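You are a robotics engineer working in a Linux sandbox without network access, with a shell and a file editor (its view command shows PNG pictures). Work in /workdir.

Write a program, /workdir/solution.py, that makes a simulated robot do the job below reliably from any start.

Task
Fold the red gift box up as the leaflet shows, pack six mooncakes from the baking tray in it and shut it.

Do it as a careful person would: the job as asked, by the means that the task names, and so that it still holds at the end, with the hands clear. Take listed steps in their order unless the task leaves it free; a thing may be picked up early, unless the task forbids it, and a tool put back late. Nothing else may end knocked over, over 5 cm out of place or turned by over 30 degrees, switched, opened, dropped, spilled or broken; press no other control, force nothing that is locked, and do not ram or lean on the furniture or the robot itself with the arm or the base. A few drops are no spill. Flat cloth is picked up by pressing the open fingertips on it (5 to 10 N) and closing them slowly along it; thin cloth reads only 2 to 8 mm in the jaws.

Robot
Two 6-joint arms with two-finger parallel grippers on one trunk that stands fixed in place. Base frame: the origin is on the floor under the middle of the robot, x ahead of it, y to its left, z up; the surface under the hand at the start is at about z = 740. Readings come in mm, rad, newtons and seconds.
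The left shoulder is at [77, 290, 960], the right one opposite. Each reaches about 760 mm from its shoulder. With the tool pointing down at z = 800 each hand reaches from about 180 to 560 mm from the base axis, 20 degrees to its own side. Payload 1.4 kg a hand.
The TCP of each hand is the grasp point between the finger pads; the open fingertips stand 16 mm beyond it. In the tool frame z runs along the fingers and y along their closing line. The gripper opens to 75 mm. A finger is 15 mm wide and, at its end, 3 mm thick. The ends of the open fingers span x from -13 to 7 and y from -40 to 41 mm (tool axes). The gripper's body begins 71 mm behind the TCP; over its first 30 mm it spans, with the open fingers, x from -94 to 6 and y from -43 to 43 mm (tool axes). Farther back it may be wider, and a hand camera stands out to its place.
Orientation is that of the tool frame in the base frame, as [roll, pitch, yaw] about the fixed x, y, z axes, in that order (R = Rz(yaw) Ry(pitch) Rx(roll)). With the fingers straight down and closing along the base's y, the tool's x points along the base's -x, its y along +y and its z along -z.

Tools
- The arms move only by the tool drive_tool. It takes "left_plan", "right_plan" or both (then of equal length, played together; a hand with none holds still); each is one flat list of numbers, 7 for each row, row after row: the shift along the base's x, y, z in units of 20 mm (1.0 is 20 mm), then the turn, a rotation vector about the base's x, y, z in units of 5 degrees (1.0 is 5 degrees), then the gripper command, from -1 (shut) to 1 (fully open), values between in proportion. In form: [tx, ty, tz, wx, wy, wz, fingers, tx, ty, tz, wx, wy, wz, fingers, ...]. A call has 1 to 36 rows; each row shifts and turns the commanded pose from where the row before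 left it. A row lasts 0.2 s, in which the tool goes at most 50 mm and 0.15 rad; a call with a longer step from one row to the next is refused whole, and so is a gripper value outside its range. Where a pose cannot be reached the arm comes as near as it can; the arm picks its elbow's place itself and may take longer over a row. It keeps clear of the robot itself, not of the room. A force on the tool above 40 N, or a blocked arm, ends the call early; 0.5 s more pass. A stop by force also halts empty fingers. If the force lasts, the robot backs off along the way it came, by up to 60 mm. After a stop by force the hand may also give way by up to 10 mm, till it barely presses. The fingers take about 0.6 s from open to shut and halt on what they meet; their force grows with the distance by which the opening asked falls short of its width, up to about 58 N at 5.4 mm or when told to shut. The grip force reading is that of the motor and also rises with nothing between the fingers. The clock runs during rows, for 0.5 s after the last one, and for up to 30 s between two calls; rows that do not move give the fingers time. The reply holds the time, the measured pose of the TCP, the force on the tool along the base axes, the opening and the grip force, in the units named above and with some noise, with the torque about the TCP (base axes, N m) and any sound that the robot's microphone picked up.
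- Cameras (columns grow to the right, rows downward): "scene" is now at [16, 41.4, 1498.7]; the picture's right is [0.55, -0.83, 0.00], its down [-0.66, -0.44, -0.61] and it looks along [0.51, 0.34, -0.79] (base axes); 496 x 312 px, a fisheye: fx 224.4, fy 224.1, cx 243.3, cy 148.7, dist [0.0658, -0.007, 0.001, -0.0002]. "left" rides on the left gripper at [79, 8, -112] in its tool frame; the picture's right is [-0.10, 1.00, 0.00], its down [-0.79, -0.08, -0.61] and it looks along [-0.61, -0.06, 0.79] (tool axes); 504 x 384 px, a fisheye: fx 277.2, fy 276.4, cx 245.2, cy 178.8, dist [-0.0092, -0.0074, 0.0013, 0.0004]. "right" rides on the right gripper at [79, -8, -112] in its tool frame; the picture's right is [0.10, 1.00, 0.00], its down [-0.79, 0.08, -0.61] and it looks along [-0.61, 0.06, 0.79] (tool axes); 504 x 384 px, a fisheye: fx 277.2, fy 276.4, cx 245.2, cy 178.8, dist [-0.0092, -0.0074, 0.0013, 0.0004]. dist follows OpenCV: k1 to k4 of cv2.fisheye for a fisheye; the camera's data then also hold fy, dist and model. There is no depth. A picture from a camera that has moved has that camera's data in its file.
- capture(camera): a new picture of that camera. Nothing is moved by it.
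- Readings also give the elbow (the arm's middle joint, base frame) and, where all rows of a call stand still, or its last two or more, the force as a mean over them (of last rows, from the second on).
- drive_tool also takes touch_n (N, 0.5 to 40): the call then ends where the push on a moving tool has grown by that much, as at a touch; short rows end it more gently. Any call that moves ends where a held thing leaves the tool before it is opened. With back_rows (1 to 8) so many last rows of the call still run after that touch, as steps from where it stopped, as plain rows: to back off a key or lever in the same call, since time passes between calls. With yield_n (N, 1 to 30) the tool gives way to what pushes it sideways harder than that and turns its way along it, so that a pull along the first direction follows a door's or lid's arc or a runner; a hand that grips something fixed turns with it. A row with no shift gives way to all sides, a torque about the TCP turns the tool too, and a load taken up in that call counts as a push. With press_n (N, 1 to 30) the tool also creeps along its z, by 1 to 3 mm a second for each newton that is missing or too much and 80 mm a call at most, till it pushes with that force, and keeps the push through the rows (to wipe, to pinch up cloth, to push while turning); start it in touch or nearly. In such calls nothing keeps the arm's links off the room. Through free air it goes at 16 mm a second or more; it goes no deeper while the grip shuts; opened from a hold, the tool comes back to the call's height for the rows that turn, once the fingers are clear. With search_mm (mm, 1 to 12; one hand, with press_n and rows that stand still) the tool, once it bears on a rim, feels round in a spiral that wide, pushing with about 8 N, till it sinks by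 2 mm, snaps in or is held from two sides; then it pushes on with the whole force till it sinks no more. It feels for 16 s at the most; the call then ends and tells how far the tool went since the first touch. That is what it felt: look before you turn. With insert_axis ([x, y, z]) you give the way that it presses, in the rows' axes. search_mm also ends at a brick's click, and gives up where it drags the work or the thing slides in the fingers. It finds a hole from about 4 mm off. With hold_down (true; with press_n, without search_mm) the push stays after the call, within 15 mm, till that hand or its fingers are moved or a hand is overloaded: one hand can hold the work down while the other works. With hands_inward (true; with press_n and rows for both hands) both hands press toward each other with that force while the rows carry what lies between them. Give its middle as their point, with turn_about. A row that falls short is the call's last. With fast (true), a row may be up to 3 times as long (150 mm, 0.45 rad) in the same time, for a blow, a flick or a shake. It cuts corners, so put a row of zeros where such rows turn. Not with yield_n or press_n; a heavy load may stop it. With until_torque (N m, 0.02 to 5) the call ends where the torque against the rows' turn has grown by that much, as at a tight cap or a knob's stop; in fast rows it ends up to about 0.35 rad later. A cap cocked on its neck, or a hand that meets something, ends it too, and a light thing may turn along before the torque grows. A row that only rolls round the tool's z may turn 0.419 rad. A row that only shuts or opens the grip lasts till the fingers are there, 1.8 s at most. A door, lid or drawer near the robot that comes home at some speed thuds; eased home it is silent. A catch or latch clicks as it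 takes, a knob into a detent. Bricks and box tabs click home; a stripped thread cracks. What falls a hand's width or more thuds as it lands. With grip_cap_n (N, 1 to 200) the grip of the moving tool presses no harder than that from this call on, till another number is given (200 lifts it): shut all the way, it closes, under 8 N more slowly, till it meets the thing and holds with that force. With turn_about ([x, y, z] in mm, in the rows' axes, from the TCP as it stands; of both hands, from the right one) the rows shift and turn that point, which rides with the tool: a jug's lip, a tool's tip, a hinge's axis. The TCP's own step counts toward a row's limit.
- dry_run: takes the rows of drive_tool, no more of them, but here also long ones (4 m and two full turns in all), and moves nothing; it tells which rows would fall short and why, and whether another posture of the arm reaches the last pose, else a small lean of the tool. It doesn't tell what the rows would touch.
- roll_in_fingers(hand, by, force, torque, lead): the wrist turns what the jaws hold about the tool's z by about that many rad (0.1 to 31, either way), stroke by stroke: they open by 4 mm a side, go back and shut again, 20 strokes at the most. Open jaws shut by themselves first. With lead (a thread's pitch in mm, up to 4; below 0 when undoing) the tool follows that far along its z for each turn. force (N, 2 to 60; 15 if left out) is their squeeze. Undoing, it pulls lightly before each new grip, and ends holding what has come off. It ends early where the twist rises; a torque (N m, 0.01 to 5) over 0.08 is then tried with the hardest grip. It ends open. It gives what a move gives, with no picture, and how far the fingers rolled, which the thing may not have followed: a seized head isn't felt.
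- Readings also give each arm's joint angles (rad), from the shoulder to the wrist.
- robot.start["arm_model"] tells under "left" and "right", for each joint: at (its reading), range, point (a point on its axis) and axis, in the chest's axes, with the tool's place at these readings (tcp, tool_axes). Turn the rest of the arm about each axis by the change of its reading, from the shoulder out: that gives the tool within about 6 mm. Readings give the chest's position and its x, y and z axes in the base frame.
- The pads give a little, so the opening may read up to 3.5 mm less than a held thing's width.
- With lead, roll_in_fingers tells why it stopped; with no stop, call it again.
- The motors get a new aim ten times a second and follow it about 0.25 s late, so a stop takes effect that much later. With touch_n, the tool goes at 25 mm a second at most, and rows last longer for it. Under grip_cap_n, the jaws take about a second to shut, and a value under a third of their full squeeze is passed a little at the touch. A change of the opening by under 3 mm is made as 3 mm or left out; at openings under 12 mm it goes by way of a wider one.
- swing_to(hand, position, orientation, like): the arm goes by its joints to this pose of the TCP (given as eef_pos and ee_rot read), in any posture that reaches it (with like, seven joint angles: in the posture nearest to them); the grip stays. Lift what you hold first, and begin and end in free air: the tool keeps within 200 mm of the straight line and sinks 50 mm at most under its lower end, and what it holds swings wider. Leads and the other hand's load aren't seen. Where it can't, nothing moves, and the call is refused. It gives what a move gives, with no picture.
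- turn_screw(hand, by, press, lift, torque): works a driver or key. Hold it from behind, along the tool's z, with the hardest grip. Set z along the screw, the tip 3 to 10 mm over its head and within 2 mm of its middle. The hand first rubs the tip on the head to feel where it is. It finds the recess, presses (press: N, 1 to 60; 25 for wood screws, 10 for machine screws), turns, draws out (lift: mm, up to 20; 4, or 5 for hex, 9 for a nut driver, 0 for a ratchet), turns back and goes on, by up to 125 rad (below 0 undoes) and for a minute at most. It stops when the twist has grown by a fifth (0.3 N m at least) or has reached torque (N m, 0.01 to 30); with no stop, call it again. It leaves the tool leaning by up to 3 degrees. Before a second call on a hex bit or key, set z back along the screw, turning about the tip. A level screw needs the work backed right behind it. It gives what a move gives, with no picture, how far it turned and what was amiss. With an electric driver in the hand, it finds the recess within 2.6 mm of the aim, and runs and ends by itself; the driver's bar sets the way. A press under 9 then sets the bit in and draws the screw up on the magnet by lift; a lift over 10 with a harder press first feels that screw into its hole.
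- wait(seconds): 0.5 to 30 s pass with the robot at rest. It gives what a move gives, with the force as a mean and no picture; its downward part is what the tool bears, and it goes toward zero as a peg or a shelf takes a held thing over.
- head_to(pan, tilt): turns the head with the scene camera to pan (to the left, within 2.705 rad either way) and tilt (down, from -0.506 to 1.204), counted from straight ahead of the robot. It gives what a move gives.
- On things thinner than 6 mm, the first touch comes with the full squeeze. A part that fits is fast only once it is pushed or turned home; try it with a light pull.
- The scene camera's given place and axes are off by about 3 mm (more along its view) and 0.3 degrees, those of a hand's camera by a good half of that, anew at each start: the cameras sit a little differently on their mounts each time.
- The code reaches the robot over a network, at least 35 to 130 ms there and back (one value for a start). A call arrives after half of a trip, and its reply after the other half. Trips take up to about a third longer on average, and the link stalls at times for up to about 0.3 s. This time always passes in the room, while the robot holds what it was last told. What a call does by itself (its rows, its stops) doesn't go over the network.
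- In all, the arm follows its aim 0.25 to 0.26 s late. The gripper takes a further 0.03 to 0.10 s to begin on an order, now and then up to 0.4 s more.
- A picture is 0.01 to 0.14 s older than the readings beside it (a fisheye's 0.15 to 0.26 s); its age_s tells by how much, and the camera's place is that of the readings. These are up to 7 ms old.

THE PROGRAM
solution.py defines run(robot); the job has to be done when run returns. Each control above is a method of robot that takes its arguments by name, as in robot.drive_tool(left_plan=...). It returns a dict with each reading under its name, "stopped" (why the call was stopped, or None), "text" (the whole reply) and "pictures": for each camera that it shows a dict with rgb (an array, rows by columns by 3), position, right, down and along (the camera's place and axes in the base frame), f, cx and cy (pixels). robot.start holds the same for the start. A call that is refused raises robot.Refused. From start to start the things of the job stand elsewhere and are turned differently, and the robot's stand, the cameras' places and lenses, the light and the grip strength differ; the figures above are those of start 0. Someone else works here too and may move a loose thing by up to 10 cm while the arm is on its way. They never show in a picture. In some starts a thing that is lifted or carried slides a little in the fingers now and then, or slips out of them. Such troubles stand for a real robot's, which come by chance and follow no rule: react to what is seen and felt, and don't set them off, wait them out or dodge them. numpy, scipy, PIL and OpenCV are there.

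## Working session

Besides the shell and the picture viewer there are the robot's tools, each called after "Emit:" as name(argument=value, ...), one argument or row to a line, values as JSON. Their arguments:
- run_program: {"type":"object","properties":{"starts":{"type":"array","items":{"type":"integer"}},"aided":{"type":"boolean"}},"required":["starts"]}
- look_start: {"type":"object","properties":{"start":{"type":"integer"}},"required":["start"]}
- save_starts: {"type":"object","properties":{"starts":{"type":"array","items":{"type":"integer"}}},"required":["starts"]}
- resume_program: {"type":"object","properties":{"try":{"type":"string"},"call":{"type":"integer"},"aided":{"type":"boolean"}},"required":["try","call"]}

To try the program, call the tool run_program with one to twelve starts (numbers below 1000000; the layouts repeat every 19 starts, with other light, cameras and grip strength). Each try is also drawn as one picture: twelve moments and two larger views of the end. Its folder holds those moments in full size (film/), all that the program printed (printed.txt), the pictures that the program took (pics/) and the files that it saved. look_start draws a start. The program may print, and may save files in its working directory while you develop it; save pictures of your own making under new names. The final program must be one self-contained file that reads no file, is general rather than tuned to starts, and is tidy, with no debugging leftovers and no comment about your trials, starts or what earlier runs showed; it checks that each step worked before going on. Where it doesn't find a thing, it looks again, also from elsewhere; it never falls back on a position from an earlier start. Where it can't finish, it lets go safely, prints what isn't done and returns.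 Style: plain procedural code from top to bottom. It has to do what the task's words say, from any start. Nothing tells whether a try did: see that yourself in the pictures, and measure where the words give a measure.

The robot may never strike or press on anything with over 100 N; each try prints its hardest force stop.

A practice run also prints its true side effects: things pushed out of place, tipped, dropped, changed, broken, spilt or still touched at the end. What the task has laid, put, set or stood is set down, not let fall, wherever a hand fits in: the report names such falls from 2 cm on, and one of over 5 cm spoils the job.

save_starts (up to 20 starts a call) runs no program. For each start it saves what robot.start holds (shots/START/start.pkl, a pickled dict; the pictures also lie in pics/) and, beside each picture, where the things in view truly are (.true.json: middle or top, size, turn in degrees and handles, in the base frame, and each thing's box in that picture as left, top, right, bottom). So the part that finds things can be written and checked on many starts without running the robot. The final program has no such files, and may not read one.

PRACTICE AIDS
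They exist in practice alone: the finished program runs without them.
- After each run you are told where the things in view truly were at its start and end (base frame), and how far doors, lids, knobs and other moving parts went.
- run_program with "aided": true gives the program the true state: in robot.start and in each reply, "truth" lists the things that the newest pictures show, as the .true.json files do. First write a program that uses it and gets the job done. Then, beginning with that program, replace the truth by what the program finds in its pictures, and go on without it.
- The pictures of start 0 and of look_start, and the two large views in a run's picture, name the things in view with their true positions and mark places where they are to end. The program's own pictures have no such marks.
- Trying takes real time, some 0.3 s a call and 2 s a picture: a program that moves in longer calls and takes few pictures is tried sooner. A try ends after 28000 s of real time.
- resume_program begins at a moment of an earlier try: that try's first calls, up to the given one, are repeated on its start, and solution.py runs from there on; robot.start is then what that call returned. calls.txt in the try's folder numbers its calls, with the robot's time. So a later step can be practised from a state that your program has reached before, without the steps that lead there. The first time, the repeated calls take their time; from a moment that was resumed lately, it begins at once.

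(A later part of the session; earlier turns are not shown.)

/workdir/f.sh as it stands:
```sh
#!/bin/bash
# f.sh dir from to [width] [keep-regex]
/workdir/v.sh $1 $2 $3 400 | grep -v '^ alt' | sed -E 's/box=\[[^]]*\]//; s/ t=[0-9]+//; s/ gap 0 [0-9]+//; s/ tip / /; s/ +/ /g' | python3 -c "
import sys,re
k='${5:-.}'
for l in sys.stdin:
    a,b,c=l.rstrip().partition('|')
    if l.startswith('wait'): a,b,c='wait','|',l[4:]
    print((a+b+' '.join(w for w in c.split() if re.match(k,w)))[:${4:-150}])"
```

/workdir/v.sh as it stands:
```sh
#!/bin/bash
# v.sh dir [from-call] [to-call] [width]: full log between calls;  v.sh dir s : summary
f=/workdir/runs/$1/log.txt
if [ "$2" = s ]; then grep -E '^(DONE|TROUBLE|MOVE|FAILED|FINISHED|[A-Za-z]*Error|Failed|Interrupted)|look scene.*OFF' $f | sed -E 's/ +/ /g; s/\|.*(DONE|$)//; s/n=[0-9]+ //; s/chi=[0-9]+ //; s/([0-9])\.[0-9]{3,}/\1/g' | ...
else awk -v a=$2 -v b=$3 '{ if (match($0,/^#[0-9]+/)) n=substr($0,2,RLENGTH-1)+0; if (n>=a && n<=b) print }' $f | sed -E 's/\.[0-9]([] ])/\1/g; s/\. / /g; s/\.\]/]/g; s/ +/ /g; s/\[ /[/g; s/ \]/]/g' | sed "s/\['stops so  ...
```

```bash
cd /workdir/src; cat p4_vision.py
```

```text
# ---------------------------------------------------------------- seeing

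def project(view, points):
    """Pixels of base-frame points in a fisheye picture."""
    q = (np.asarray(points, float) - view.pose[:3, 3]) @ view.pose[:3, :3]
    r = np.hypot(q[..., 0], q[..., 1]) + 1e-9
    a = np.arctan2(r, q[..., 2])
    d = a * np.polyval([*view.dist[::-1], 1], np.minimum(a, 1.6) ** 2) / r
    return view.centre + view.focal * q[..., :2] * d[..., None]


def rays(view, pixels):
    p = (np.asarray(pixels, float) - view.centre) / view.focal
    d = np.linalg.norm(p, axis=-1) + 1e-9
    a = d
    for _ in range(8):
        a = d / np.polyval([*view.dist[::-1], 1], a ** 2)
    return np.concatenate([p * (np.sin(a) / d)[..., None], np.cos(a)[..., None]], -1) @ view.pose[:3, :3].T


def on_level(view, pixels, z):
    r = rays(view, pixels)
    return view.pose[:3, 3] + r * ((z - view.pose[2, 3]) / np.minimum(r[..., 2], -1e-3))[..., None]


def camera_pose(view, mean):
    """Where the camera truly stood, under these values of the belief."""
    if view.name == "scene":
        return view.given @ nudged(np.eye(4), mean[HEAD])
    hidden = mean[ARMS[view.name]]
    tool = true_tool(S.arm[view.name], view.q, view.read, view.sense, hidden)
    return tool @ inverse(view.read) @ view.given @ nudged(np.eye(4), hidden[SEAT])


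def fill_hull(mask, view, corners):
    """Mark in a mask what a convex body covers."""
    t = np.linspace(0, 1, 5)[:, None, None, None]
    points = (corners[:, None] * t + corners[None] * (1 - t)).reshape(-1, 3)
    points = points[unit(points - view.pose[:3, 3]) @ view.pose[:3, 2] > 0.1]
    if len(points) > 3:
        cv2.fillConvexPoly(mask, cv2.convexHull(project(view, points).round().astype(np.int32)), 1)


def robot_mask(view):
    """The pixels that the robot itself may cover, and the lens's black corners."""
    mask = np.zeros(view.rgb.shape[:2], np.uint8)
    for hand in HANDS:
        tool, parts = tool_pose(hand), gripper_parts(S.now[hand + "_finger_gap"])
        for part in parts[:-1] if hand == view.name else parts:
            fill_hull(mask, view, carry(tool, part))
        if hand != view.name:
            links = arm_spheres(hand, tool[None], 0)[0, len(HAND_RADII):]
            for a, b in zip(links, links[1:]):
                fill_hull(mask, view, np.vstack([a + 34 * CUBE, b + 34 * CUBE]))
    if view.name == "scene":
        for y in range(-350, 400, 100):
            fill_hull(mask, view, CUBE * (90, 50, 14) + (89, y, 848))
    black = (cv2.blur(view.rgb.max(2), (3, 3)) < 10).astype(np.uint8)
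    return cv2.dilate(mask | black, np.ones((5, 5) if view.name == "scene" else (9, 9), np.uint8)) > 0


def take_picture(name):
    """A picture with its camera's pose and the robot's mask."""
    reply = ask("capture", camera=name)
    shot = reply["pictures"][name]
    axes = Rotation.from_matrix(np.transpose([shot["right"], shot["down"], shot["along"]])).as_matrix()
    view = SimpleNamespace(name=name, rgb=np.asarray(shot["rgb"]), given=pose(axes, shot["position"]), dist=shot["dist"],
                           focal=np.array([shot["f"], shot["fy"]]), centre=np.array([shot["cx"], shot["cy"]]))
    if name != "scene":
        view.q, view.read, view.sense = read_joints(name), read_pose(name), S.sense[name].copy()
    view.pose = camera_pose(view, S.mean)
    view.hidden = robot_mask(view)
    trace("picture", reply, view)  #D
    return with_colours(view)


def with_colours(view):
    """Add maps of the red card and of its cut edges, which show as thin tan lines."""
    view.smooth = gaussian_filter(view.rgb.astype(np.float32), (0.6, 0.6, 0))
    r, g, b = np.moveaxis(view.smooth, 2, 0)
    view.red = (r - g > 0.38 * r) & (r - g > 12) & (g - b < 0.5 * (r - g))
    view.warm = r - b > 0.25 * r + 2
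    tan = np.clip(gaussian_filter(60 + 500 * (g - b) / (r + 20), 0.8), 0, 255)
    near_card = cv2.dilate(view.red.view(np.uint8), np.ones((9, 9), np.uint8))
    view.lines = (tan - cv2.medianBlur(tan.astype(np.uint8), 19)) * near_card
    view.near_line = cv2.dilate(view.lines, np.ones((7, 7), np.uint8)) > LINE
    return view


def edge_samples():
    """Points round each panel of the flat blank: panel, place, outward direction, and whether the card is cut there."""
    samples, outlines = [], [panel.outline.astype(np.float32) for panel in PANELS.values()]
    for index, outline in enumerate(outlines):
        for a, b in zip(outline, np.roll(outline, -1, 0)):
            length, along = np.linalg.norm(b - a), unit(b - a)
            for s in np.linspace(3, length - 3, int(length / 5)) if length > 8 else ():
                place, out = a + s * along, along[::-1] * (-1, 1)
                samples.append((index, *place, *out, all(cv2.pointPolygonTest(each, tuple(place + out), False) < 0 for each in outlines)))
    samples = np.array(samples)
    return samples[:, 0].astype(int), samples[:, 1:3], samples[:, 3:5], samples[:, 5] > 0


EDGE_PANEL, EDGE_PLACE, EDGE_OUT, EDGE_CUT = edge_samples()
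PANEL_LOW, PANEL_HIGH = (np.array([pick(panel.outline, 0) for panel in PANELS.values()]) for pick in (np.min, np.max))
LINE = 11      # the contrast from which a tan line counts


def placed_panels(box, angles):
    """The pose of each panel in the base frame, as one array."""
    return box_pose(box) @ np.array(list(panel_poses(dict(zip(CREASES, angles))).values()))


def box_silhouette(view, panels):
    """The box as it would look: for each pixel (at twice the resolution) whether card covers it."""
    mask = np.zeros(np.multiply(view.rgb.shape[:2], 2), np.uint8)
    t = np.linspace(0, 1, 8, endpoint=False)[None, :, None]
    for place, panel in zip(panels, PANELS.values()):
        rim = (panel.outline[:, None] * (1 - t) + np.roll(panel.outline, -1, 0)[:, None] * t).reshape(-1, 2)
        for z in (0, CARD / 2, CARD):
            pixels = project(view, carry(place, np.c_[rim, np.full(len(rim), z)]))
            cv2.fillPoly(mask, [np.round(32 * pixels + 8).astype(np.int32)], 1, shift=4)
    return mask


def at_pixels(image, pixels, order=0, outside=0):
    return map_coordinates(image, [pixels[..., 1], pixels[..., 0]], order=order, cval=outside)


def on_panels(places, local):
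    """Points given each in its own panel's frame, in the base frame."""
    return np.einsum("nij,nj->ni", places[:, :3, :3], local) + places[:, :3, 3]


def in_sight(view, panels, points):
    """Whether no panel stands between the camera and each point."""
    eye, ends = (np.einsum("kji,...kj->...ki", panels[:, :3, :3], p[..., None, :] - panels[:, :3, 3]) for p in (view.pose[:3, 3], points))
    way = unit(eye - ends)
    far = (CARD / 2 - ends[..., 2]) / (way[..., 2] + 1e-9)
    crossing = ends[..., :2] + far[..., None] * way[..., :2]
    return ~((far > 4) & (crossing > PANEL_LOW - 1).all(-1) & (crossing < PANEL_HIGH + 1).all(-1)).any(1)


def bordered(panels, points):
    """Whether each of these points, one for each edge sample, lies in another panel than the sample's own."""
    local = np.einsum("kji,nkj->nki", panels[:, :3, :3], points[:, None] - panels[:, :3, 3])
    inside = (np.abs(local[..., 2] - CARD / 2) < CARD) & (local[..., :2] > PANEL_LOW).all(-1) & (local[..., :2] < PANEL_HIGH).all(-1)
    return (inside & (np.arange(len(panels)) != EDGE_PANEL[:, None])).any(1)


def edge_points(view, panels, card=None):
    """The edge samples that show in this view, as the box's outline or as a tan line: panel, place in it, pixel,
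    outward normal, and whether it is a line."""
    places, card = panels[EDGE_PANEL], box_silhouette(view, panels) if card is None else card

    def point(flat, z):
        return on_panels(places, np.c_[flat, np.broadcast_to(z, len(flat))])
    middle, outward = point(EDGE_PLACE, CARD / 2), point(EDGE_PLACE + EDGE_OUT, CARD / 2)
    centre, along = (project(view, p) for p in (middle, point(EDGE_PLACE + EDGE_OUT[:, ::-1] * (1, -1), CARD / 2)))
    normal = unit((along - centre)[:, ::-1] * (1, -1))
    normal *= np.sign(((project(view, outward) - centre) * normal).sum(1))[:, None]
    half_width = ((project(view, point(EDGE_PLACE, CARD)) - centre) * normal).sum(1)
    line = EDGE_CUT & (np.abs(half_width) > 0.9) & (((outward - middle) * (view.pose[:3, 3] - middle)).sum(1) > 0)
    z = np.where(line, CARD / 2, np.where(half_width > 0, CARD, 0))
    pixels = project(view, point(EDGE_PLACE, z))
    clear, outline = np.linalg.norm(along - centre, axis=1) > 0.08, True
    for s, covered in ((-1.5, 1), (1.5, 0), (3.5, 0)):
        outline &= at_pixels(card, 2 * (pixels + s * normal) + 0.5, outside=2) == covered
        clear &= at_pixels(view.hidden.view(np.uint8), pixels + s * normal, outside=1) == 0
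    shown = line & in_sight(view, panels, middle) & ~bordered(panels, point(EDGE_PLACE + 4.5 * EDGE_OUT, CARD / 2))
    outline &= ~line & (cdist(pixels, pixels[shown]) > np.abs(half_width[shown]) + 5).all(1)
    good = clear & (shown | outline)
    return EDGE_PANEL[good], np.c_[EDGE_PLACE, z][good], pixels[good], normal[good], line[good]


def find_lines(view, pixels, normals, reach):
    """Along each normal, the nearest tan line within reach: offset, and whether found."""
    s = np.arange(-np.ceil(reach.max()) - 4, np.ceil(reach.max()) + 5)
    across = pixels[:, None] + s[None, :, None] * normals[:, None]
    strength = np.mean([at_pixels(view.lines, across + k * normals[:, None, ::-1] * (1, -1), 1) for k in (-2, 0, 2)], 0)
    score = np.where((strength > LINE) & (np.abs(s) <= reach[:, None]), np.sqrt(np.abs(strength)) / (1 + (s / reach[:, None]) ** 2), 0)
    best = np.clip(score.argmax(1), 4, len(s) - 5)
    window = strength[np.arange(len(best))[:, None], best[:, None] + np.arange(-4, 5)]
    weights = np.maximum(window - 0.5 * window.max(1, keepdims=True), 0) + 1e-6
    return s[best] + weights @ np.arange(-4, 5) / weights.sum(1), score.max(1) > 0


def find_edges(view, pixels, normals, reach):
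    """Along each normal, the nearest place within reach where red card ends: offset, and whether found."""
    s = np.arange(-np.ceil(reach.max()) - 3, np.ceil(reach.max()) + 3.1, 0.5)
    line = pixels[:, None] + s[None, :, None] * normals[:, None]
    r, g, b = (at_pixels(view.smooth[..., i], line, 1, np.nan) for i in range(3))
    red, hidden = r - g, at_pixels(view.hidden.view(np.uint8), line, outside=1) > 0
    share = red / (r + 8)
    ends = (share[:, :-10] > 0.36) & (g - b < 0.5 * red)[:, :-10] & (red[:, 10:] < 0.45 * red[:, :-10]) & (share[:, 10:] < 0.27)
    ends &= ~hidden[:, 10:] & ~hidden[:, :-10] & (np.abs(s[5:-5]) <= reach[:, None])
    score = np.where(ends, np.nan_to_num(red[:, 4:-6] - red[:, 6:-4]) / (1 + (s[5:-5] / reach[:, None]) ** 2), 0)
    best = score.argmax(1)
    window = red[np.arange(len(best))[:, None], best[:, None] + np.arange(11)]
    inside = (window - window[:, -1:]) / (window[:, :1] - window[:, -1:] + 1e-6)
    offset = s[best] - 0.25 + 0.5 * np.clip(inside, -0.2, 1.2).sum(1)
    return np.nan_to_num(offset), (score.max(1) > 0) & np.isfinite(offset)


def fit_box(view):
    """Fit camera pose, box pose and creases to the box's outline in a picture, starting from the belief."""
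    view.pose = start = camera_pose(view, S.mean)
    link = np.zeros((26, 110))
    link[6:, :20] = np.eye(20)
    for i in np.arange(110)[HEAD if view.name == "scene" else ARMS[view.name]]:
        link[:6, i] = difference(camera_pose(view, S.mean + 0.1 * np.eye(110)[i]), start) / 0.1
    prior = link @ S.cov @ link.T + 1e-6 * np.eye(26)
    firm, spread, y = np.linalg.inv(prior), prior, np.zeros(26)

    def place(y):
        view.pose = nudged(start, y[:6])
        return placed_panels(S.mean[BOX] + y[6:12], S.mean[BENDS] + y[12:])
    for shrink in (1, 0.7, 0.5, 0.35, 0.2, 0.1, 0, 0):
        panel, local, pixels, normals, line = edge_points(view, place(y))
        if len(panel) < 12:
            view.pose = start
            return None
        jac = np.empty((len(panel), 26))
        for i in range(26):
            moved = project(view, on_panels(place(y + 0.05 * np.eye(26)[i])[panel], local))
            jac[:, i] = ((moved - pixels) * normals).sum(1) / 0.05
        unsure = np.sqrt(np.einsum("ni,ij,nj->n", jac, spread + shrink ** 2 * prior, jac))
        reach = np.clip(2.5 * unsure, 2.5, 40)
        offset, found = np.where(line, find_lines(view, pixels, normals, reach), find_edges(view, pixels, normals, reach))
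        step = np.zeros(26)
        for scale in (1, 0.5, 0.25, 0.15):
            weight = found / (1 + ((offset - jac @ step) / np.maximum(scale * reach, 0.5)) ** 2) ** 2
            information = (jac.T * weight) @ jac
            spread = np.linalg.inv(firm + information)
            step = spread @ (jac.T @ (weight * offset) - firm @ y)
        y = y + step
    place(y)
    agree = (found > 0) & (np.abs(offset - jac @ step) < 1.2 + 0.6 * line)
    return SimpleNamespace(y=y, gain=S.cov @ link.T @ firm, shrink=prior - spread, agree=agree, panel=panel,
                           pixels=pixels, line=line, surprise=y @ firm @ y)


def accept(fit):
    S.mean = S.mean + fit.gain @ fit.y
    S.cov = S.cov - fit.gain @ fit.shrink @ fit.gain.T
    S.cov = (S.cov + S.cov.T) / 2


def finger_rims(gap):
    """Points on the outline of both fingers as their own camera sees it (tool frame), and the way along it."""
    rims = []
    for s in (1, -1):
        corners = np.array([(6, 22, -50), (6, 7, -13), (6, 1.7, TIP), (6, 0, TIP), (-6, 0, TIP), (-28, 0, -13)])
        corners = (corners + (0, gap / 2, 0)) * (1, s, 1)
        for i, count in ((0, 6), (1, 12), (4, 12)):
            a, b = corners[i], corners[i + 1]
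            rims += [(a + t * (b - a), s * unit(b - a)) for t in np.linspace(0.15, 0.85, count)]
    return np.array(rims)[:, 0], np.array(rims)[:, 1]


def fit_fingers(view):
    """Learn how the camera sits on its hand from the fingers' outline against the red card."""
    index = np.arange(110)[ARMS[view.name]][SEAT]
    points, along = finger_rims(S.now[view.name + "_finger_gap"])
    prior, y, mount = S.cov[np.ix_(index, index)], np.zeros(6), inverse(view.read) @ view.given

    def pixels(y, points):
        lens = SimpleNamespace(**{**vars(view), "pose": mount @ nudged(np.eye(4), S.mean[index] + y)})
        return project(lens, points)
    bare = SimpleNamespace(smooth=view.smooth, hidden=np.zeros_like(view.hidden))
    for reach in (9, 5, 2.5):
        here = pixels(y, points)
        inward = unit((pixels(y, points + along) - here)[:, ::-1] * (1, -1))
        offset, found = find_edges(bare, here, inward, np.full(len(here), reach))
        jac = np.transpose([((pixels(y + 0.05 * e, points) - here) * inward).sum(1) / 0.05 for e in np.eye(6)])
        weight = found / (1 + (2 * offset / reach) ** 2) ** 2
        spread = np.linalg.inv(np.linalg.inv(prior) + (jac.T * weight) @ jac)
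        y = y + spread @ (jac.T @ (weight * offset) - np.linalg.solve(prior, y))
    if found.sum() > 15:
        accept(SimpleNamespace(y=y, gain=S.cov[:, index] @ np.linalg.inv(prior), shrink=prior - spread))


def search_box(view):
    """Roughly where on the table the box is, with its creases as believed, by the red area it covers."""
    small = view.red[::2, ::2].astype(np.float32) - 0.5
    small[view.hidden[::2, ::2]] = 0
    points = []
    for place, panel in zip(panel_poses(bends()).values(), PANELS.values()):
        low, high = panel.outline.min(0), panel.outline.max(0)
        grid = np.mgrid[low[0] + 4:high[0]:16, low[1] + 4:high[1]:16].reshape(2, -1).T
        grid = grid[[cv2.pointPolygonTest(panel.outline.astype(np.float32), tuple(p), False) > 0 for p in grid]]
        points.append(carry(place, np.c_[grid, np.zeros(len(grid))]))
    points = np.vstack(points)
    best = (-np.inf, None)
    places = np.mgrid[150:640:12, -150:480:12].reshape(2, -1).T
    for yaw in range(-60, 110, 5):
        cloud = points @ turn(Z, yaw).T + TABLE * Z
        score = at_pixels(small, project(view, cloud[None] + np.c_[places, 0 * places[:, 0]][:, None]) / 2).sum(1)
        best = max(best, (score.max(), (*places[score.argmax()], yaw)))
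    return dict(zip(("x", "y", "yaw"), best[1]))


def misfit(view, shape):
    """How much tells against the box having this pose and these creases, in square mm: card where there is none,
    red where no card is, and tan lines that are missing."""
    panels = placed_panels(shape[BOX], shape[BENDS])
    card = box_silhouette(view, panels)
    *_, pixels, _, line = edge_points(view, panels, card)
    card = cv2.blur(25 * card, (5, 5))[::2, ::2]
    wrong = np.count_nonzero(np.where(card == 25, ~view.warm, (card == 0) & view.red) & ~view.hidden)
    lines = np.where(at_pixels(view.near_line.view(np.uint8), pixels[line]), -1, 1).sum()
    return wrong * (np.linalg.norm(view.given[:3, 3] - view.subject) / view.focal[0]) ** 2 + 25 * lines


def suppose(view, belief, changes):
    """What becomes of a belief with these guesses put in and the box fitted anew, and how well it suits the picture."""
    S.mean, S.cov = belief.mean.copy(), belief.cov.copy()
    expect(changes, 8)
    fit = fit_box(view)
    if fit:
        accept(fit)
    view.pose = camera_pose(view, S.mean)
    return SimpleNamespace(mean=S.mean, cov=S.cov, misfit=misfit(view, S.mean) + (15 * fit.surprise if fit else 0),
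                           agreement=fit.agree.mean() if fit else 0, fit=fit)


def sightings(fit, panels):
    """For the edge samples of these panels, whether each was found where the fit has it."""
    return fit.agree[np.isin(fit.panel, [list(PANELS).index(name) for name in panels])]


def rim_points(panels):
    return on_panels(panels[EDGE_PANEL], np.c_[EDGE_PLACE, np.zeros(len(EDGE_PLACE))])


def other_angles(view, fit):
    """For panels whose edges are not where they are believed, the two best changes of a single crease."""
    astray = [name for name in CREASES if 3 * np.count_nonzero(~sightings(fit, [name])) > max(len(sightings(fit, [name])), 8)]
    now, options = bends(), []
    for name in {*astray, *(PANELS[name].parent for name in astray)} & S.worked - {"floor", "top"}:
        shapes = {angle: shape_with({name: angle}) for angle in range(-45 if "ear" in name else 0, 121, 5) if not locked(name)}
        options += sorted((misfit(view, shape) + 2 * abs(angle - now[name]), name, angle) for angle, shape in shapes.items()
                          if rim_points(placed_panels(shape[BOX], shape[BENDS]))[:, 2].min() > TABLE - 8)[:1]
    return [{name: angle} for _, name, angle in sorted(options) if abs(angle - now[name]) > 2][:2]


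def to_be_seen(changes):
    """Note for changed creases how many of their edge samples must yet be seen."""
    hidden = DOUBLE_WALL if bends()["front"] > 78 else ()
    S.unseen.update({name: 8 for name in CREASES if name in changes and PANELS[name].parent not in changes and name not in hidden})


FRONT_SPRUNG = [{"front": 52, "top": top, "inner": inner} for top, inner in ((0, 0), (54, 5), (54, 28), (54, 60))]


def recognise(view):
    """Find the box in a picture and learn from it, though it may have been moved, have sprung open or be in another of
    the guessed states.  Returns the share of its edges that was found."""
    S.view, view.subject, prior = view, S.mean[:3], SimpleNamespace(mean=S.mean, cov=S.cov)
    guesses = S.guesses + FRONT_SPRUNG * int(S.clicks < 2 and ("inner" in S.worked or bends()["top"] > 20))
    best, changes = suppose(view, prior, {}), {}
    for _ in range(5):
        if not best.fit or best.agreement > 0.985:
            break
        S.mean, view.pose = best.mean, camera_pose(view, best.mean)
        options = [guess for guess in guesses if guess and not guess.keys() & changes.keys()]
        options += [search_box(view)] if view.name == "scene" and best.agreement < 0.8 and "x" not in changes else []
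        options += other_angles(view, best.fit) if best.agreement > 0.45 else []
        trials = [(suppose(view, prior, {**changes, **option}), option) for option in options]
        trial, option = min(trials, key=lambda pair: pair[0].misfit, default=(best, {}))
        if option: log('   alt', round(best.misfit), round(best.agreement, 2), '->', round(trial.misfit), round(trial.agreement, 2), {k: round(v) for k, v in option.items()})  #D
        if trial.misfit > best.misfit - 150:
            break
        best, changes = trial, {**changes, **option}
    S.mean, S.cov = prior.mean, prior.cov
    if best.agreement > 0.65:
        S.mean, S.cov = best.mean, best.cov
        to_be_seen(changes)
        for name in S.unseen:
            found = sightings(best.fit, with_children(name))
            S.unseen[name] -= (2 * found.sum() - len(found)) / (4 if view.name == "scene" else 1)
        S.unseen = {name: min(count, 8) for name, count in S.unseen.items() if count > 0}
    view.pose = camera_pose(view, S.mean)
    trace("seen", best.fit, view)  #D
    return best.agreement if best.fit else 0.8


def look(name):
    view = take_picture(name)
    if name != "scene" and S.now[name + "_finger_gap"] > 70:
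        fit_fingers(view)
    return recognise(view)


CAKES, CAKE_WIDTH, CAKE_HEIGHT = 6, 49.0, 25.0
AROUND = np.array([turn(Z, a)[0] for a in range(0, 360, 15)])


def cake_scores(view, orange, feet):
    """How well the orange pixels show the outline of a cake that stands on each of these points."""
    ring = feet[:, None] + 24 * AROUND
    far = ((ring - view.pose[:3, 3]) * AROUND).sum(-1) > 0
    inner, outer, top = (at_pixels(orange, project(view, feet[:, None] + radius * AROUND + height * Z), 1, np.nan)
                         for radius, height in ((19, CAKE_HEIGHT * far[..., None]), (28, CAKE_HEIGHT * far[..., None]), (12, CAKE_HEIGHT)))
    edge = inner * (1 - outer)
    seen = np.isfinite(edge).sum(1)
    return np.where(seen > 14, np.nansum(edge, 1) / (seen + 1) * np.nan_to_num(top, nan=0.8).mean(1) ** 2, 0)


def find_cakes(view):
    """The points on which mooncakes stand."""
    r, g, b = np.moveaxis(view.smooth, 2, 0)
    hue = (g - b) / (r - b + 1e-3)
    warm = (r - b > 0.4 * r + 4) & (hue > 0.24)
    yellow = cv2.blur((warm & (hue > 0.63)).astype(np.float32), (7, 7)) > 0.5
    orange = np.where(view.hidden, np.nan, warm).astype(np.float32)
    feet = np.mgrid[130:800:5, -450:550:5, TABLE + 3.5:TABLE + 4].reshape(3, -1).T
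    feet = feet[at_pixels(orange * ~yellow, project(view, feet + CAKE_HEIGHT * Z)) == 1]
    scores, cakes = cake_scores(view, orange, feet), []
    while len(feet) and scores.max() > 0.4:
        near = feet[scores.argmax()] + np.mgrid[-7:8, -7:8, 0:1].reshape(3, -1).T
        weights = cake_scores(view, orange, near)
        cakes.append(np.average(near, 0, np.maximum(weights - 0.85 * weights.max(), 0)))
        scores[np.linalg.norm(feet - cakes[-1], axis=1) < 42] = 0
    return cakes


def leaflet_place(across, up):
    """A point of the leaflet, which leans back on its foot, in the frame of that foot."""
    return np.array([across, 0.45 * up - 96, 0.89 * up])


DRAWINGS = [(w, h) for w in (-150, -50, 50, 150) for h in (142, 230)] + [(-102, 48), (102, 48)]
INKED = [leaflet_place(w + a, h + b) for w, h in DRAWINGS for a, b in ((-20, -6), (20, 6), (0, 14), (0, -14))]
PLAIN = ([leaflet_place(w, h) for w in range(-200, 201, 50) for h in (98, 186, 280)]
         + [leaflet_place(w, h) for w in range(-200, 201, 100) for h in (120, 165, 210, 255)]
         + [leaflet_place(w, h) for w in (-185, -20, 20, 185) for h in (25, 65)])


def find_leaflet(views):
    """The pose of the leaflet's foot, found by its ten red drawings, or None."""
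    inks = []
    for view in views:
        red = (view.smooth[..., 0] - view.smooth[..., 1]) / (view.smooth[..., 0] + 8)
        box = cv2.dilate(box_silhouette(view, placed_panels(S.mean[BOX], S.mean[BENDS]))[::2, ::2], np.ones((15, 15), np.uint8))
        inks.append(np.where(view.hidden | (box > 0), np.nan, np.clip((red - np.median(red) - 0.08) / 0.1, 0, 1)))

    def best_of(places, yaw):
        score = 0
        for view, ink in zip(views, inks):
            inked, plain = (at_pixels(ink, project(view, points @ turn(Z, yaw).T + places[:, None]), outside=np.nan) for points in (INKED, PLAIN))
            score = score + np.nansum(2 * inked - 1, 1) - np.nansum(plain, 1)
        return score.max(), yaw, tuple(places[score.argmax()])
    anywhere, around = np.mgrid[100:900:14, 300:900:14, TABLE:TABLE + 1].reshape(3, -1).T, np.mgrid[-15:16:3, -15:16:3, 0:1].reshape(3, -1).T
    rough = sorted(best_of(anywhere, yaw) for yaw in range(-120, -15, 6))[-4:]
    score, yaw, place = max(best_of(place + around, yaw + more) for _, yaw, place in rough for more in (-3, -1, 1, 3))
    log('leaflet', round(score, 2), np.array(place[:2]), yaw)  #D
    return pose(turn(Z, yaw), place) if score > 10 else None


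def note_leaflet(foot):
    board = foot @ pose(turn(X, -27), leaflet_place(0, 150)) @ pose(place=10 * Y)
    S.things["leaflet"], S.things["leaflet's foot"] = block(board, (440, 40, 320)), block(foot, (440, 210, 8))


def note_tray(cakes):
    """The tray lies under the two rows of cakes."""
    middle = np.mean(cakes, 0)
    along = np.linalg.svd(np.subtract(cakes, middle))[2][0]
    S.things["tray"] = block(pose(np.column_stack([along, np.cross(Z, along), Z]), middle + 2.5 * Z), (270, 190, 12))


def note_cakes(cakes):
    """Keep the cakes that are not packed, given by name and foot, among the things on the table."""
    S.things = {name: thing for name, thing in S.things.items() if name not in S.cakes}
    S.cakes = dict(cakes)
    S.things.update({name: cake_block(foot, CAKE_WIDTH) for name, foot in S.cakes.items()})
```

```bash
cd /workdir/src; cat s.sh f.sh v.sh ../tmp/rs.py ../tmp/rl.py; ls /workdir/runs | tail -12
```

```text
# rs.py DIR CALL STOP stepwise [done]
import sys,json,os
d,c,stop,sw=sys.argv[1:5]; p='/workdir/tmp/resume.json'
j=json.load(open(p)) if os.path.exists(p) else {}
t=open(f'/workdir/runs/{d}/calls.txt').read().split('\n')[int(c)-1].split(); assert t[0]==c,t
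j={k:v for k,v in j.items() if abs(float(k)-float(t[1]))>0.5}
j[t[1]]=[f'/workdir/runs/{d}/state_{c}.pkl',None if stop=='-' else stop,int(sw),int(sys.argv[5]) if len(sys.argv)>5 else 0]
assert os.path.exists(j[t[1]][0]); json.dump(j,open(p,'w')); print(t[1],j[t[1]])
import sys,re,numpy as np
for s in sys.argv[1:]:
    L=open(f'/workdir/runs/{s}/log.txt').read().split('\n')
    i=[k for k,l in enumerate(L) if l.startswith('===== rolling')][0]
    out=[]; b0=None; st={}
    for l in L[i+1:]:
        if l.startswith(('=====','TROUBLE','DONE')): break
        for k,v in re.findall(r'(\w+)=(-?\d+)(?= |$)',l.split('|')[-1]): st[k]=v
        m=re.match(r'#(\d+) t=\d+ (\w) tip \[([^]]*)\] e (\[[^]]*\]|0) (\[[^]]*\])?.*gap ([\d.]+)',l); b=re.search(r'box=\[([^]]*)\]',l)
        if not m or not b: continue
        b=np.array(b[1].split(),float); tip=np.array(m[3].split(),float)
        if tip[0]<-170: b0=b
        if b0 is None or int(st.get('top',0))<40: continue
        a=np.radians(b0[3]); d=(b[0]-b0[0])*np.cos(a)+(b[1]-b0[1])*np.sin(a)
        e=m[4].strip('[]').split()
        out.append(f"u{tip[0]:.0f}({float(e[0]):+.0f}) z{tip[2]:.0f} g{float(m[6]):.0f} d{d:+.0f}/{b[3]-b0[3]:+.0f} {st['front']}/{st['top']}/{st['inner']}")
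    print(s[4:]+':',' ; '.join(out[:13]))
087_start9
088_start9
089_start19
089_start20
089_start23
089_start24
089_start25
089_start27
089_start29
089_start30
089_start31
089_start32cat: s.sh: No such file or directory
cat: f.sh: No such file or directory
cat: v.sh: No such file or directory
```

```bash
cd /workdir; cat s.sh f.sh v.sh; python3 tmp/rl.py 089_start19 089_start20 089_start23 089_start24 089_start25 089_start29 089_start30 089_start31 089_start32
```

```text
#!/bin/bash
# s.sh dir [from-call] [to-call]: one line for each attempt
python3 - "$@" <<'PY'
import sys,re
d=sys.argv[1]; a=int(sys.argv[2]) if len(sys.argv)>2 else 0; b=int(sys.argv[3]) if len(sys.argv)>3 else 1e9
n=0; cur=None; out=[]; seen={}; start={}
def flush():
    if cur and a<=cur[1]<=b:
        ch=' '.join(f'{k}={v}' for k,v in seen.items() if abs(v-start.get(k,0))>=4)
        print(f'#{cur[1]}',cur[0],*cur[2],'|',ch,cur[3])
for l in open(f'/workdir/runs/{d}/log.txt'):
    m=re.match(r'#(\d+)',l)
    if m: n=int(m.group(1))
    if l.startswith('====='):
        flush(); start=dict(seen); cur=[''.join(w[0] for w in l.split()[1:] if w!='the'),n,[],'']
    elif cur:
        if l.startswith('TROUBLE'): cur[2].append(f'!{"".join(w[0] for w in l.split()[2:])}@{n}')
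        elif l.startswith('MOVE'): cur[2].append('mv')
        elif l.startswith('UNSEEN'): cur[2].append('un')
        elif l.startswith('HEARD'): cur[2].append(l.split(None,2)[2].strip()[:14])
        elif ' look ' in l:
            for k,v in re.findall(r'(\w+)=(-?\d+)(?= |$)',l.split('|')[1]): seen[k]=int(v)
            m=re.search(r'OFF (.*?) \|',l); cur[3]=' '.join('~'+x for x in m.group(1).split() if abs(eval(x.split('=')[1].replace('/','-(')+')'))>8) if m else ''
    if re.match(r'FINISHED|FAILED|\w*Error|Failed',l): flush(); cur=None; print(l.strip()[:100])
PY
#!/bin/bash
# f.sh dir from to [width] [keep-regex]
/workdir/v.sh $1 $2 $3 400 | grep -v '^ alt' | sed -E 's/box=\[[^]]*\]//; s/ t=[0-9]+//; s/ gap 0 [0-9]+//; s/ tip / /; s/ +/ /g' | python3 -c "
import sys,re
k='${5:-.}'
for l in sys.stdin:
    a,b,c=l.rstrip().partition('|')
    if l.startswith('wait'): a,b,c='wait','|',l[4:]
    print((a+b+' '.join(w for w in c.split() if re.match(k,w)))[:${4:-150}])"
#!/bin/bash
# v.sh dir [from-call] [to-call] [width]: full log between calls;  v.sh dir s : summary
f=/workdir/runs/$1/log.txt
if [ "$2" = s ]; then grep -E '^(DONE|TROUBLE|MOVE|FAILED|FINISHED|[A-Za-z]*Error|Failed|Interrupted)|look scene.*OFF' $f | sed -E 's/ +/ /g; s/\|.*(DONE|$)//; s/n=[0-9]+ //; s/chi=[0-9]+ //; s/([0-9])\.[0-9]{3,}/\1/g' | cut -c1-${3:-110}
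else awk -v a=$2 -v b=$3 '{ if (match($0,/^#[0-9]+/)) n=substr($0,2,RLENGTH-1)+0; if (n>=a && n<=b) print }' $f | sed -E 's/\.[0-9]([] ])/\1/g; s/\. / /g; s/\.\]/]/g; s/ +/ /g; s/\[ /[/g; s/ \]/]/g' | sed "s/\['stops so far.*//" | cut -c1-${4:-170}; fi
start19: u-73(+3) z71 g51 d+7/+2 91/40/13 ; u-70(+8) z60 g62 d+8/+2 91/66/12 ; u-71(+7) z54 g62 d+8/+2 91/80/12 ; u-66(+8) z46 g52 d+8/+2 91/97/11 ; u-62(+11) z44 g44 d+8/+2 91/98/14 ; u-69(+2) z63 g59 d+8/+2 86/74/4 ; u-66(+3) z51 g62 d+8/+2 90/90/6 ; u-64(+3) z43 g55 d+8/+2 88/98/14 ; u-59(+8) z42 g47 d+8/+2 88/98/14 ; u-66(+1) z66 g59 d+8/+2 83/76/4 ; u-60(+5) z50 g61 d+8/+2 88/93/6 ; u-61(+4) z44 g59 d+8/+2 87/97/13 ; u-57(+9) z42 g50 d+8/+2 87/98/14
start20: u-70(+14) z72 g53 d+3/+1 91/50/13 ; u-68(+17) z63 g62 d+3/+1 91/64/13 ; u-68(+16) z57 g62 d+3/+1 90/77/12 ; u-62(+16) z47 g50 d+3/+1 90/96/11 ; u-60(+18) z46 g43 d+3/+1 89/97/12 ; u-60(+17) z45 g43 d+3/+1 89/98/13 ; u-59(+19) z44 g43 d+3/+1 89/98/14 ; u-67(+4) z64 g61 d+3/+1 85/79/5 ; u-61(+7) z50 g61 d+3/+1 90/92/7 ; u-60(+8) z44 g54 d+3/+1 88/98/14 ; u-58(+12) z41 g47 d+3/+1 88/98/19 ; u-56(+18) z36 g47 d+3/+1 88/98/23 ; u-56(+18) z32 g47 d+3/+1 88/98/26
start23: u-74(-3) z75 g50 d+3/-1 91/43/13 ; u-61(+12) z64 g61 d+4/-1 90/70/11 ; u-56(+21) z65 g62 d+4/-1 90/71/10 ; u-58(+26) z66 g62 d+4/-1 89/70/10 ; u-62(+20) z55 g62 d+4/-1 85/88/10 ; u-62(+20) z55 g62 d+4/-1 85/88/10 ; u-63(+19) z54 g62 d+4/-1 84/90/10 ; u-60(+17) z48 g52 d+3/-1 84/93/14 ; u-60(+17) z49 g52 d+3/-1 84/93/14 ; u-60(+17) z49 g52 d+3/-1 84/93/14 ; u-56(+19) z45 g44 d+3/-1 85/91/21 ; u-57(+18) z43 g44 d+3/-1 85/90/26 ; u-57(+18) z43 g44 d+3/-1 85/90/26
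start24: u-70(+2) z70 g50 d+7/+2 91/49/12 ; u-69(+5) z59 g62 d+7/+2 91/69/12 ; u-69(+4) z60 g62 d+7/+2 91/71/10 ; u-63(+7) z47 g52 d+7/+2 91/94/10 ; u-62(+9) z45 g44 d+7/+2 89/97/12 ; u-65(+6) z67 g57 d+7/+2 88/69/4 ; u-61(+8) z52 g60 d+7/+2 90/87/6 ; u-62(+8) z42 g56 d+7/+2 89/98/13 ; u-59(+11) z41 g47 d+7/+1 90/98/16 ; u-61(+6) z68 g58 d+6/+1 85/73/5 ; u-56(+9) z50 g61 d+6/+1 88/90/8 ; u-58(+10) z39 g61 d+6/+1 88/97/15 ; u-55(+14) z38 g51 d+6/+1 88/97/17
start25: u-68(+5) z66 g50 d+4/+2 91/52/13 ; u-69(+7) z60 g62 d+4/+2 91/66/12 ; u-70(+6) z57 g62 d+4/+2 91/70/12 ; u-64(+10) z42 g52 d+4/+2 91/97/12 ; u-61(+12) z41 g44 d+4/+2 91/98/13 ; u-65(+6) z62 g58 d+4/+2 86/77/4 ; u-60(+9) z46 g61 d+4/+2 90/92/7 ; u-61(+9) z42 g55 d+4/+2 88/97/10 ; u-60(+11) z38 g47 d+3/+2 88/98/17 ; u-60(+10) z38 g28 d+3/+1 89/98/28 ; u-60(+7) z4 g27 d+3/+1 89/97/61 ; u38(+3) z18 g2 d+3/+1 89/97/61 ; u-59(+8) z5 g27 d+3/+1 89/97/61
start29: u-68(+10) z68 g51 d+3/+1 91/51/13 ; u-67(+15) z59 g62 d+3/+1 91/68/13 ; u-67(+16) z56 g62 d+3/+1 90/74/12 ; u-65(+15) z45 g51 d+3/+1 87/96/11 ; u-62(+17) z44 g44 d+3/+1 87/97/12 ; u-65(+6) z65 g60 d+3/+1 88/72/4 ; u-62(+7) z48 g63 d+3/+1 90/90/7 ; u-61(+8) z42 g54 d+3/+1 88/97/14 ; u-59(+11) z38 g46 d+3/+1 88/97/20 ; u-59(+11) z38 g26 d+3/+1 88/97/32 ; u-7(+0) z17 g2 d+3/+1 88/97/32 ; u-59(+11) z38 g26 d+3/+1 88/97/32 ; u-59(+8) z10 g26 d+3/+1 89/97/62
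start30: u-69(+9) z73 g51 d+5/+2 91/48/13 ; u-68(+13) z61 g62 d+5/+2 90/73/12 ; u-68(+12) z61 g62 d+5/+2 90/74/12 ; u-63(+15) z53 g51 d+5/+2 90/88/11 ; u-63(+15) z47 g44 d+5/+2 88/97/14 ; u-65(+5) z65 g59 d+5/+2 85/80/5 ; u-62(+7) z48 g62 d+5/+2 90/96/8 ; u-60(+7) z47 g55 d+5/+2 89/97/12 ; u-60(+8) z39 g46 d+5/+1 89/98/26 ; u-61(+7) z39 g28 d+4/+1 90/98/36 ; u-64(+3) z20 g28 d+4/+1 90/98/60 ; u-68(-2) z20 g11 d+4/+1 90/70/110 ; u-72(-5) z8 g20 d+4/+1 90/70/109
start31: u-66(+7) z65 g50 d+4/+2 91/50/13 ; u-65(+12) z54 g62 d+4/+2 91/67/12 ; u-64(+14) z50 g62 d+4/+2 90/72/12 ; u-68(+16) z52 g62 d+4/+2 88/72/10 ; u-62(+19) z45 g51 d+4/+2 88/85/11 ; u-64(+17) z40 g51 d+4/+2 86/94/11 ; u-60(+19) z41 g42 d+4/+2 87/96/9 ; u-60(+19) z41 g42 d+4/+2 87/96/10 ; u-60(+19) z39 g42 d+4/+2 87/97/12 ; u-61(+18) z38 g28 d+4/+2 88/97/22 ; u-59(+7) z4 g27 d+4/+2 89/97/62 ; u34(-0) z21 g2 d+4/+2 89/97/62 ; u-59(+7) z4 g27 d+4/+2 89/97/62
start32: u-72(+5) z72 g50 d+2/+1 91/45/13 ; u-70(+9) z59 g62 d+2/+1 91/69/12 ; u-70(+8) z56 g62 d+2/+1 91/74/12 ; u-66(+10) z45 g52 d+2/+1 90/93/11 ; u-64(+10) z44 g44 d+2/+1 88/97/11 ; u-65(+11) z38 g44 d+2/+1 88/98/24 ; u-62(+14) z38 g28 d+2/+1 88/98/29 ; u-62(+5) z5 g27 d+2/+1 89/97/61 ; u17(+1) z19 g2 d+2/+1 89/97/61 ; u-63(+4) z5 g27 d+2/+1 89/97/61 ; u-69(-3) z5 g8 d+2/+1 90/72/108 ; u-79(-9) z5 g22 d+2/+1 90/74/106 ; u-80(-8) z11 g26 d+2/+1 90/77/102
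```

```bash
cd /workdir; ./s.sh 089_start19; n=$(grep -n '===== rolling' runs/089_start19/log.txt | head -1 | cut -d: -f1); sed -n "$n,+75p" runs/089_start19/log.txt | sed -E 's/box=\[[^]]*\]//; s/ t=[0-9]+//; s/ tip / /; s/\.[0-9]([] ])/\1/g; s/\. / /g; s/ +/ /g; s/(ls|rs|lbe|rbe|lfe|rfe)=-?[0-9]+ ?//g' | cut -c1-150
```

```text
#16 mrfs |  
#16 lls | ls=12 
#29 lrs | ls=17 rs=12 
#45 flsu | ls=87 lfe=-12 lbe=-12 
#83 frsu un | rs=89 rfe=-20 rbe=-20 
#127 flbei | ls=78 lbe=85 
#151 frbei !swcs@176 un | rbe=1 
#184 frbei | rs=85 rbe=92 
#218 flfei | lfe=86 
#246 frfei | rfe=80 
#273 sfw | rs=89 front=26 
#285 rfwoe mv click, click | ls=90 lfe=90 rfe=90 front=89 top=86 inner=93 
#343 sbw | back=9 
#355 slw mv | lw=53 
#375 flw | lw=101 
#399 srw | rw=35 
#411 frw | rw=102 
#438 rbw |  
#455 ff | back=34 flap=51 
#466 mrfc mv |  
#475 pm1 |  
#500 pm2 |  
#518 pm3 |  
#537 pm4 |  
#554 pm5 |  
#572 pm6 |  
#592 sl | lbe=89 back=87 flap=89 lid=90 
FINISHED
===== rolling the front wall over the ears
 place [450 130 0] 9 24.0
 place [390 130 0] 13 inf
 place [450 90 10] 14 19.0
 place [510 110 0] 16 25.0
MOVE [399 167 10 ] [450 130 0] inf 0.0
PLAN 0 shift l (0, 122) z[-0 -0 -1 ]x[-1 0 0.]
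#288 l [ -4 117 110] e [-4 -1 -0] [] F [-1 0 0] gap 44 0 | 
#289 look left n=155 ok=0.99 chi=4 mis=-645 box [399 167 10 ] err [ 1 -2 -1 ] | 
#291 l [ -2 105 21] e [-2 0 -0] [] F [0 1 1] gap 44 0 | 
#292 l [ -3 104 20] e [-3 -0 -0] [] F [0 0 2] gap 2 27 | 
#293 l [ 60 72 101] e [-3 1 0] [] F [ 2 -1 -1] gap 44 0 | 
#295 l [-171 277 246] e [-0 -2 1] [] F [0 0 0 ] gap 75 0 | 
#296 look scene n=336 ok=0.99 chi=0 mis=5978 box [448 131 0] err [ 1 -2 -0] | 
#294 look left n=150 ok=0.99 chi=6 mis=1860 box [448 131 0] err [ 1 -2 -0] | 
PLAN 0 lock r z[ 0 0 -0]x[-0 -0 -0] hold ('left side', (-10, 118)) z[ 0 0 -1.]x[-1 0 0.]
#297 l [-10 100 104] e [-0 -0 1] [] F [-2 0 0] gap 49 0 | 
 alt 832 0.96 -> 835 0.98 {'inner': 0}
#298 look left n=160 ok=0.96 chi=2 mis=803 box [448 131 0] err [ 1 -2 -0] | 
#300 l [-12 100 19] e [-2 -1 1] [] F [-1 1 1] gap 49 0 | 
#301 l [-12 100 19 ] e [-2 -1 1 ] [] F [-1 0 2] gap 1 57 | 
#302 l [-11 101 19] e [-1 -0 1] [90] F [-5 -0 13] gap 1 58 | 
#303 r [-193 -42 75] e [ 1 -0 -1] [] F [-0 -1 -0 ] gap 14 0 | 
 alt -1340 0.93 -> 17045 0.29 {'front': 52, 'top': 54, 'inner': 60}
#304 look right n=120 ok=0.93 chi=7 mis=-1444 box [448 130 -0 ] err [ 1 -0 -1 ] | 
#306 r [-180 -16 25] e [0 1 0] [27, 0, 1] F [-3 -5 0] gap 14 0 | inner=1 top=1 front=26 
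#307 r [-165 -16 49 ] e [-0 1 -0 ] [43, 0, 1] F [-1 0 -1] gap 14 0 | inner=2 top=2 front=41 
#308 r [-137 -17 71] e [4 3 2] [59, 0, 1] F [-3 -2 0] gap 14 0 | inner=4 top=5 front=58 
#309 r [-117 -17 80] e [-1 4 1 ] [74, 0, 1] F [-4 -3 -0 ] gap 14 0 | inner=5 top=6 front=69 
#310 r [-86 -23 87] e [3 7 3] [90, 0, 1] F [-5 -2 -0] gap 14 0 | inner=5 top=6 front=86 
#311 r [-71 -26 85] e [6 7 3] [90, 15, 1] F [-5 -0 1] gap 13 0 | inner=9 top=12 front=91 
#312 r [-74 -27 85] e [2 7 6] [90, 30, 1] F [-5 -1 3] gap 26 0 | inner=10 top=13 front=91 
#313 r [-78 -31 79] e [-1 4 7] [90, 45, 1] F [-3 1 5] gap 38 0 | inner=12 top=16 front=91 
#314 r [-78 -31 79] e [-1 2 5] [90, 45, 1] F [-8 -4 4] gap 38 0 | inner=11 top=15 front=91 
#315 r [-78 -31 80 ] e [-1 0 5] [90, 45, 1] F [-2 -0 6] gap 38 0 | inner=11 top=16 front=91 
#316 r [-72 -31 71] e [ 2 -1 2] [90, 60, 1] F [-5 -2 5] gap 50 0 | top=40 inner=13 front=91 
#317 r [-70 -29 60] e [ 7 -2 -0] [90, 75, 1] F [-2 0 6 ] gap 61 0 | top=66 inner=12 front=91 
#318 r [-70 -28 53] e [ 6 -1 3 ] [90, 90, 1] F [-2 -3 5] gap 61 0 | top=80 inner=12 front=91 
#319 r [-65 -27 45] e [ 8 -1 1] [90, 90, 16] F [-2 -0 6] gap 51 0 | top=97 front=91 inner=11 
#320 r [-62 -26 43] e [11 -0 7] [90, 90, 31] F [0 1 7] gap 43 0 | top=98 inner=14 front=91 
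#321 r [-68 -29 63] e [ 1 -1 -3] [90, 70, 1] F [-3 -1 3] gap 58 0 | top=74 inner=4 front=86 
#322 r [-65 -28 51] e [ 3 -0 -2] [90, 90, 1] F [-0 0 4] gap 62 0 | top=90 inner=6 front=90 
#323 r [-63 -29 43] e [ 3 -1 -1 ] [90, 90, 16] F [-5 -4 7] gap 54 0 | top=98 inner=14 front=88 
#324 r [-59 -27 42] e [ 7 -0 6] [90, 90, 31] F [-4 -4 6] gap 46 0 | top=98 inner=14 front=88 
#325 r [-65 -30 65] e [ 1 -2 -2] [90, 70, 1] F [-0 1 2] gap 58 0 | top=76 inner=4 front=83 
#326 r [-60 -30 49] e [ 4 -2 -3] [90, 90, 1] F [-1 1 3] gap 61 0 | top=93 inner=6 front=88 
#327 r [-61 -29 44] e [ 3 -2 1] [90, 90, 16] F [-0 -1 4] gap 58 0 | top=97 inner=13 front=87 
#328 r [-56 -27 42 ] e [ 8 -1 8] [90, 90, 31] F [-0 -1 5] gap 50 0 | top=98 inner=14 front=87 
#329 r [-56 -27 33] e [13 -0 1] [90, 90, 31] F [-1 -1 6] gap 50 0 | top=97 inner=25 front=88 
#330 r [-57 -27 32] e [12 -0 0] [90, 90, 31] F [-0 -0 6] gap 27 5 | top=97 inner=41 front=88 
#331 r [-57 -35 8] e [ 8 -7 -1] [90, 84, 60, 90, 90, 90, 90] F [ 0 0 -0] gap 27 2 stopped in row 3 (right hand): the held thing left the tool; the com
#332 l [ -7 101 19] e [ 4 -1 1] [90] F [-4 0 12] gap 1 57 | inner=62 front=89 top=97 
#332 r [-59 -33 5] e [ 6 -5 -4] [90, 84, 60, 90, 90, 90, 90] F [ 2 -0 12] gap 26 1 | inner=62 front=89 top=97 
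#333 r [-66 -34 6] e [ 0 -6 -3] [90, 84, 60, 90, 90, 90, 90] F [-0 -1 14] gap 8 47 | front=90 inner=109 top=71 
#334 r [-78 -34 5] e [-5 -7 -4] [90, 84, 60, 90, 90, 90, 90] F [ 0 0 13] gap 21 0 | front=90 inner=105 top=76 
#335 r [-78 -31 18] e [-5 -3 -6] [90, 84, 96, 90, 90, 90, 90] F [ 3 2 -2] gap 24 0 | front=90 inner=101 top=78 
HEARD 336 click, click
#336 r [-73 -28 24] e [-0 -0 -0] [90, 84, 96, 90, 90, 90, 90] F [ 0 -0 0] gap 9 29 | inner=100 top=81 front=90 ['heard: click, click']
#337 r [-76 -31 65] e [-3 -3 -2] [90, 84, 96, 90, 90, 90, 90] F [-2 -1 -1] gap 26 0 | top=81 inner=98 front=90 
#338 r [-76 -31 65] e [-3 -3 -2] [90, 84, 96, 90, 90, 90, 90] F [ 0 -0 -0] gap 4 0 | top=81 inner=98 front=90 
#339 r [-77 -31 55] e [-4 -3 1] [90, 84, 96, 90, 90, 90, 90] F [-2 -0 23] gap 4 0 | top=86 inner=93 front=90 
wait top=86 inner=93 front=90 
#341 r [-77 -33 78] e [-4 -5 -6] [90, 84, 96, 90, 90, 90, 90] F [-0 -0 -1] gap 4 0 | top=86 inner=93 front=89 
#342 l [-16 102 100] e [-0 -0 -2] [] F [-2 0 -2] gap 49 0 | top=86 inner=93 front=89 
#344 r [-166 -448 239] e [-7 0 -4] [] F [ 3 -0 1] gap 75 0 | top=86 inner=93 front=89 
#345 l [-172 281 242] e [ 0 0 -1] [] F [ 0 -1 -0 ] gap 74 0 | top=86 front=89 inner=93 
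#346 look scene n=378 ok=0.99 chi=3 mis=6102 box [455 128 0] err [ 2 -2 -0] | top=86 front=89 inner=93
 alt -154 0.91 -> 16581 0.57 {'front': 28, 'top': -2, 'inner': 2, 'right side': 90, 'left front ear': 84, 'right front ear': 82}
#343 look right n=115 ok=0.91 chi=2 mis=-177 box [455 128 0] err [ 2 -2 -0] | 
DONE rolling the front wall over the ears call 346 t 811 | front=89 top=86 inner=93 
DONE pressing the tabs home call 346 t 811 | front=89 top=86 inner=93 
===== starting the back wall
PLAN 0 tilt l (-10, 118) z[ 0 -0 -0]x[-0 0 -0]
#347 l [-61 100 90] e [ 0 -0 -1] [] F [ 0 -0 1] gap 43 0 | 
#348 look left n=243 ok=0.95 chi=12 mis=1998 box [455 128 0] err [ 2 -2 -0] | 
#350 l [-13 101 15] e [-3 -0 -2] [0, 90] F [-2 0 1] gap 43 0 | back=0 
```

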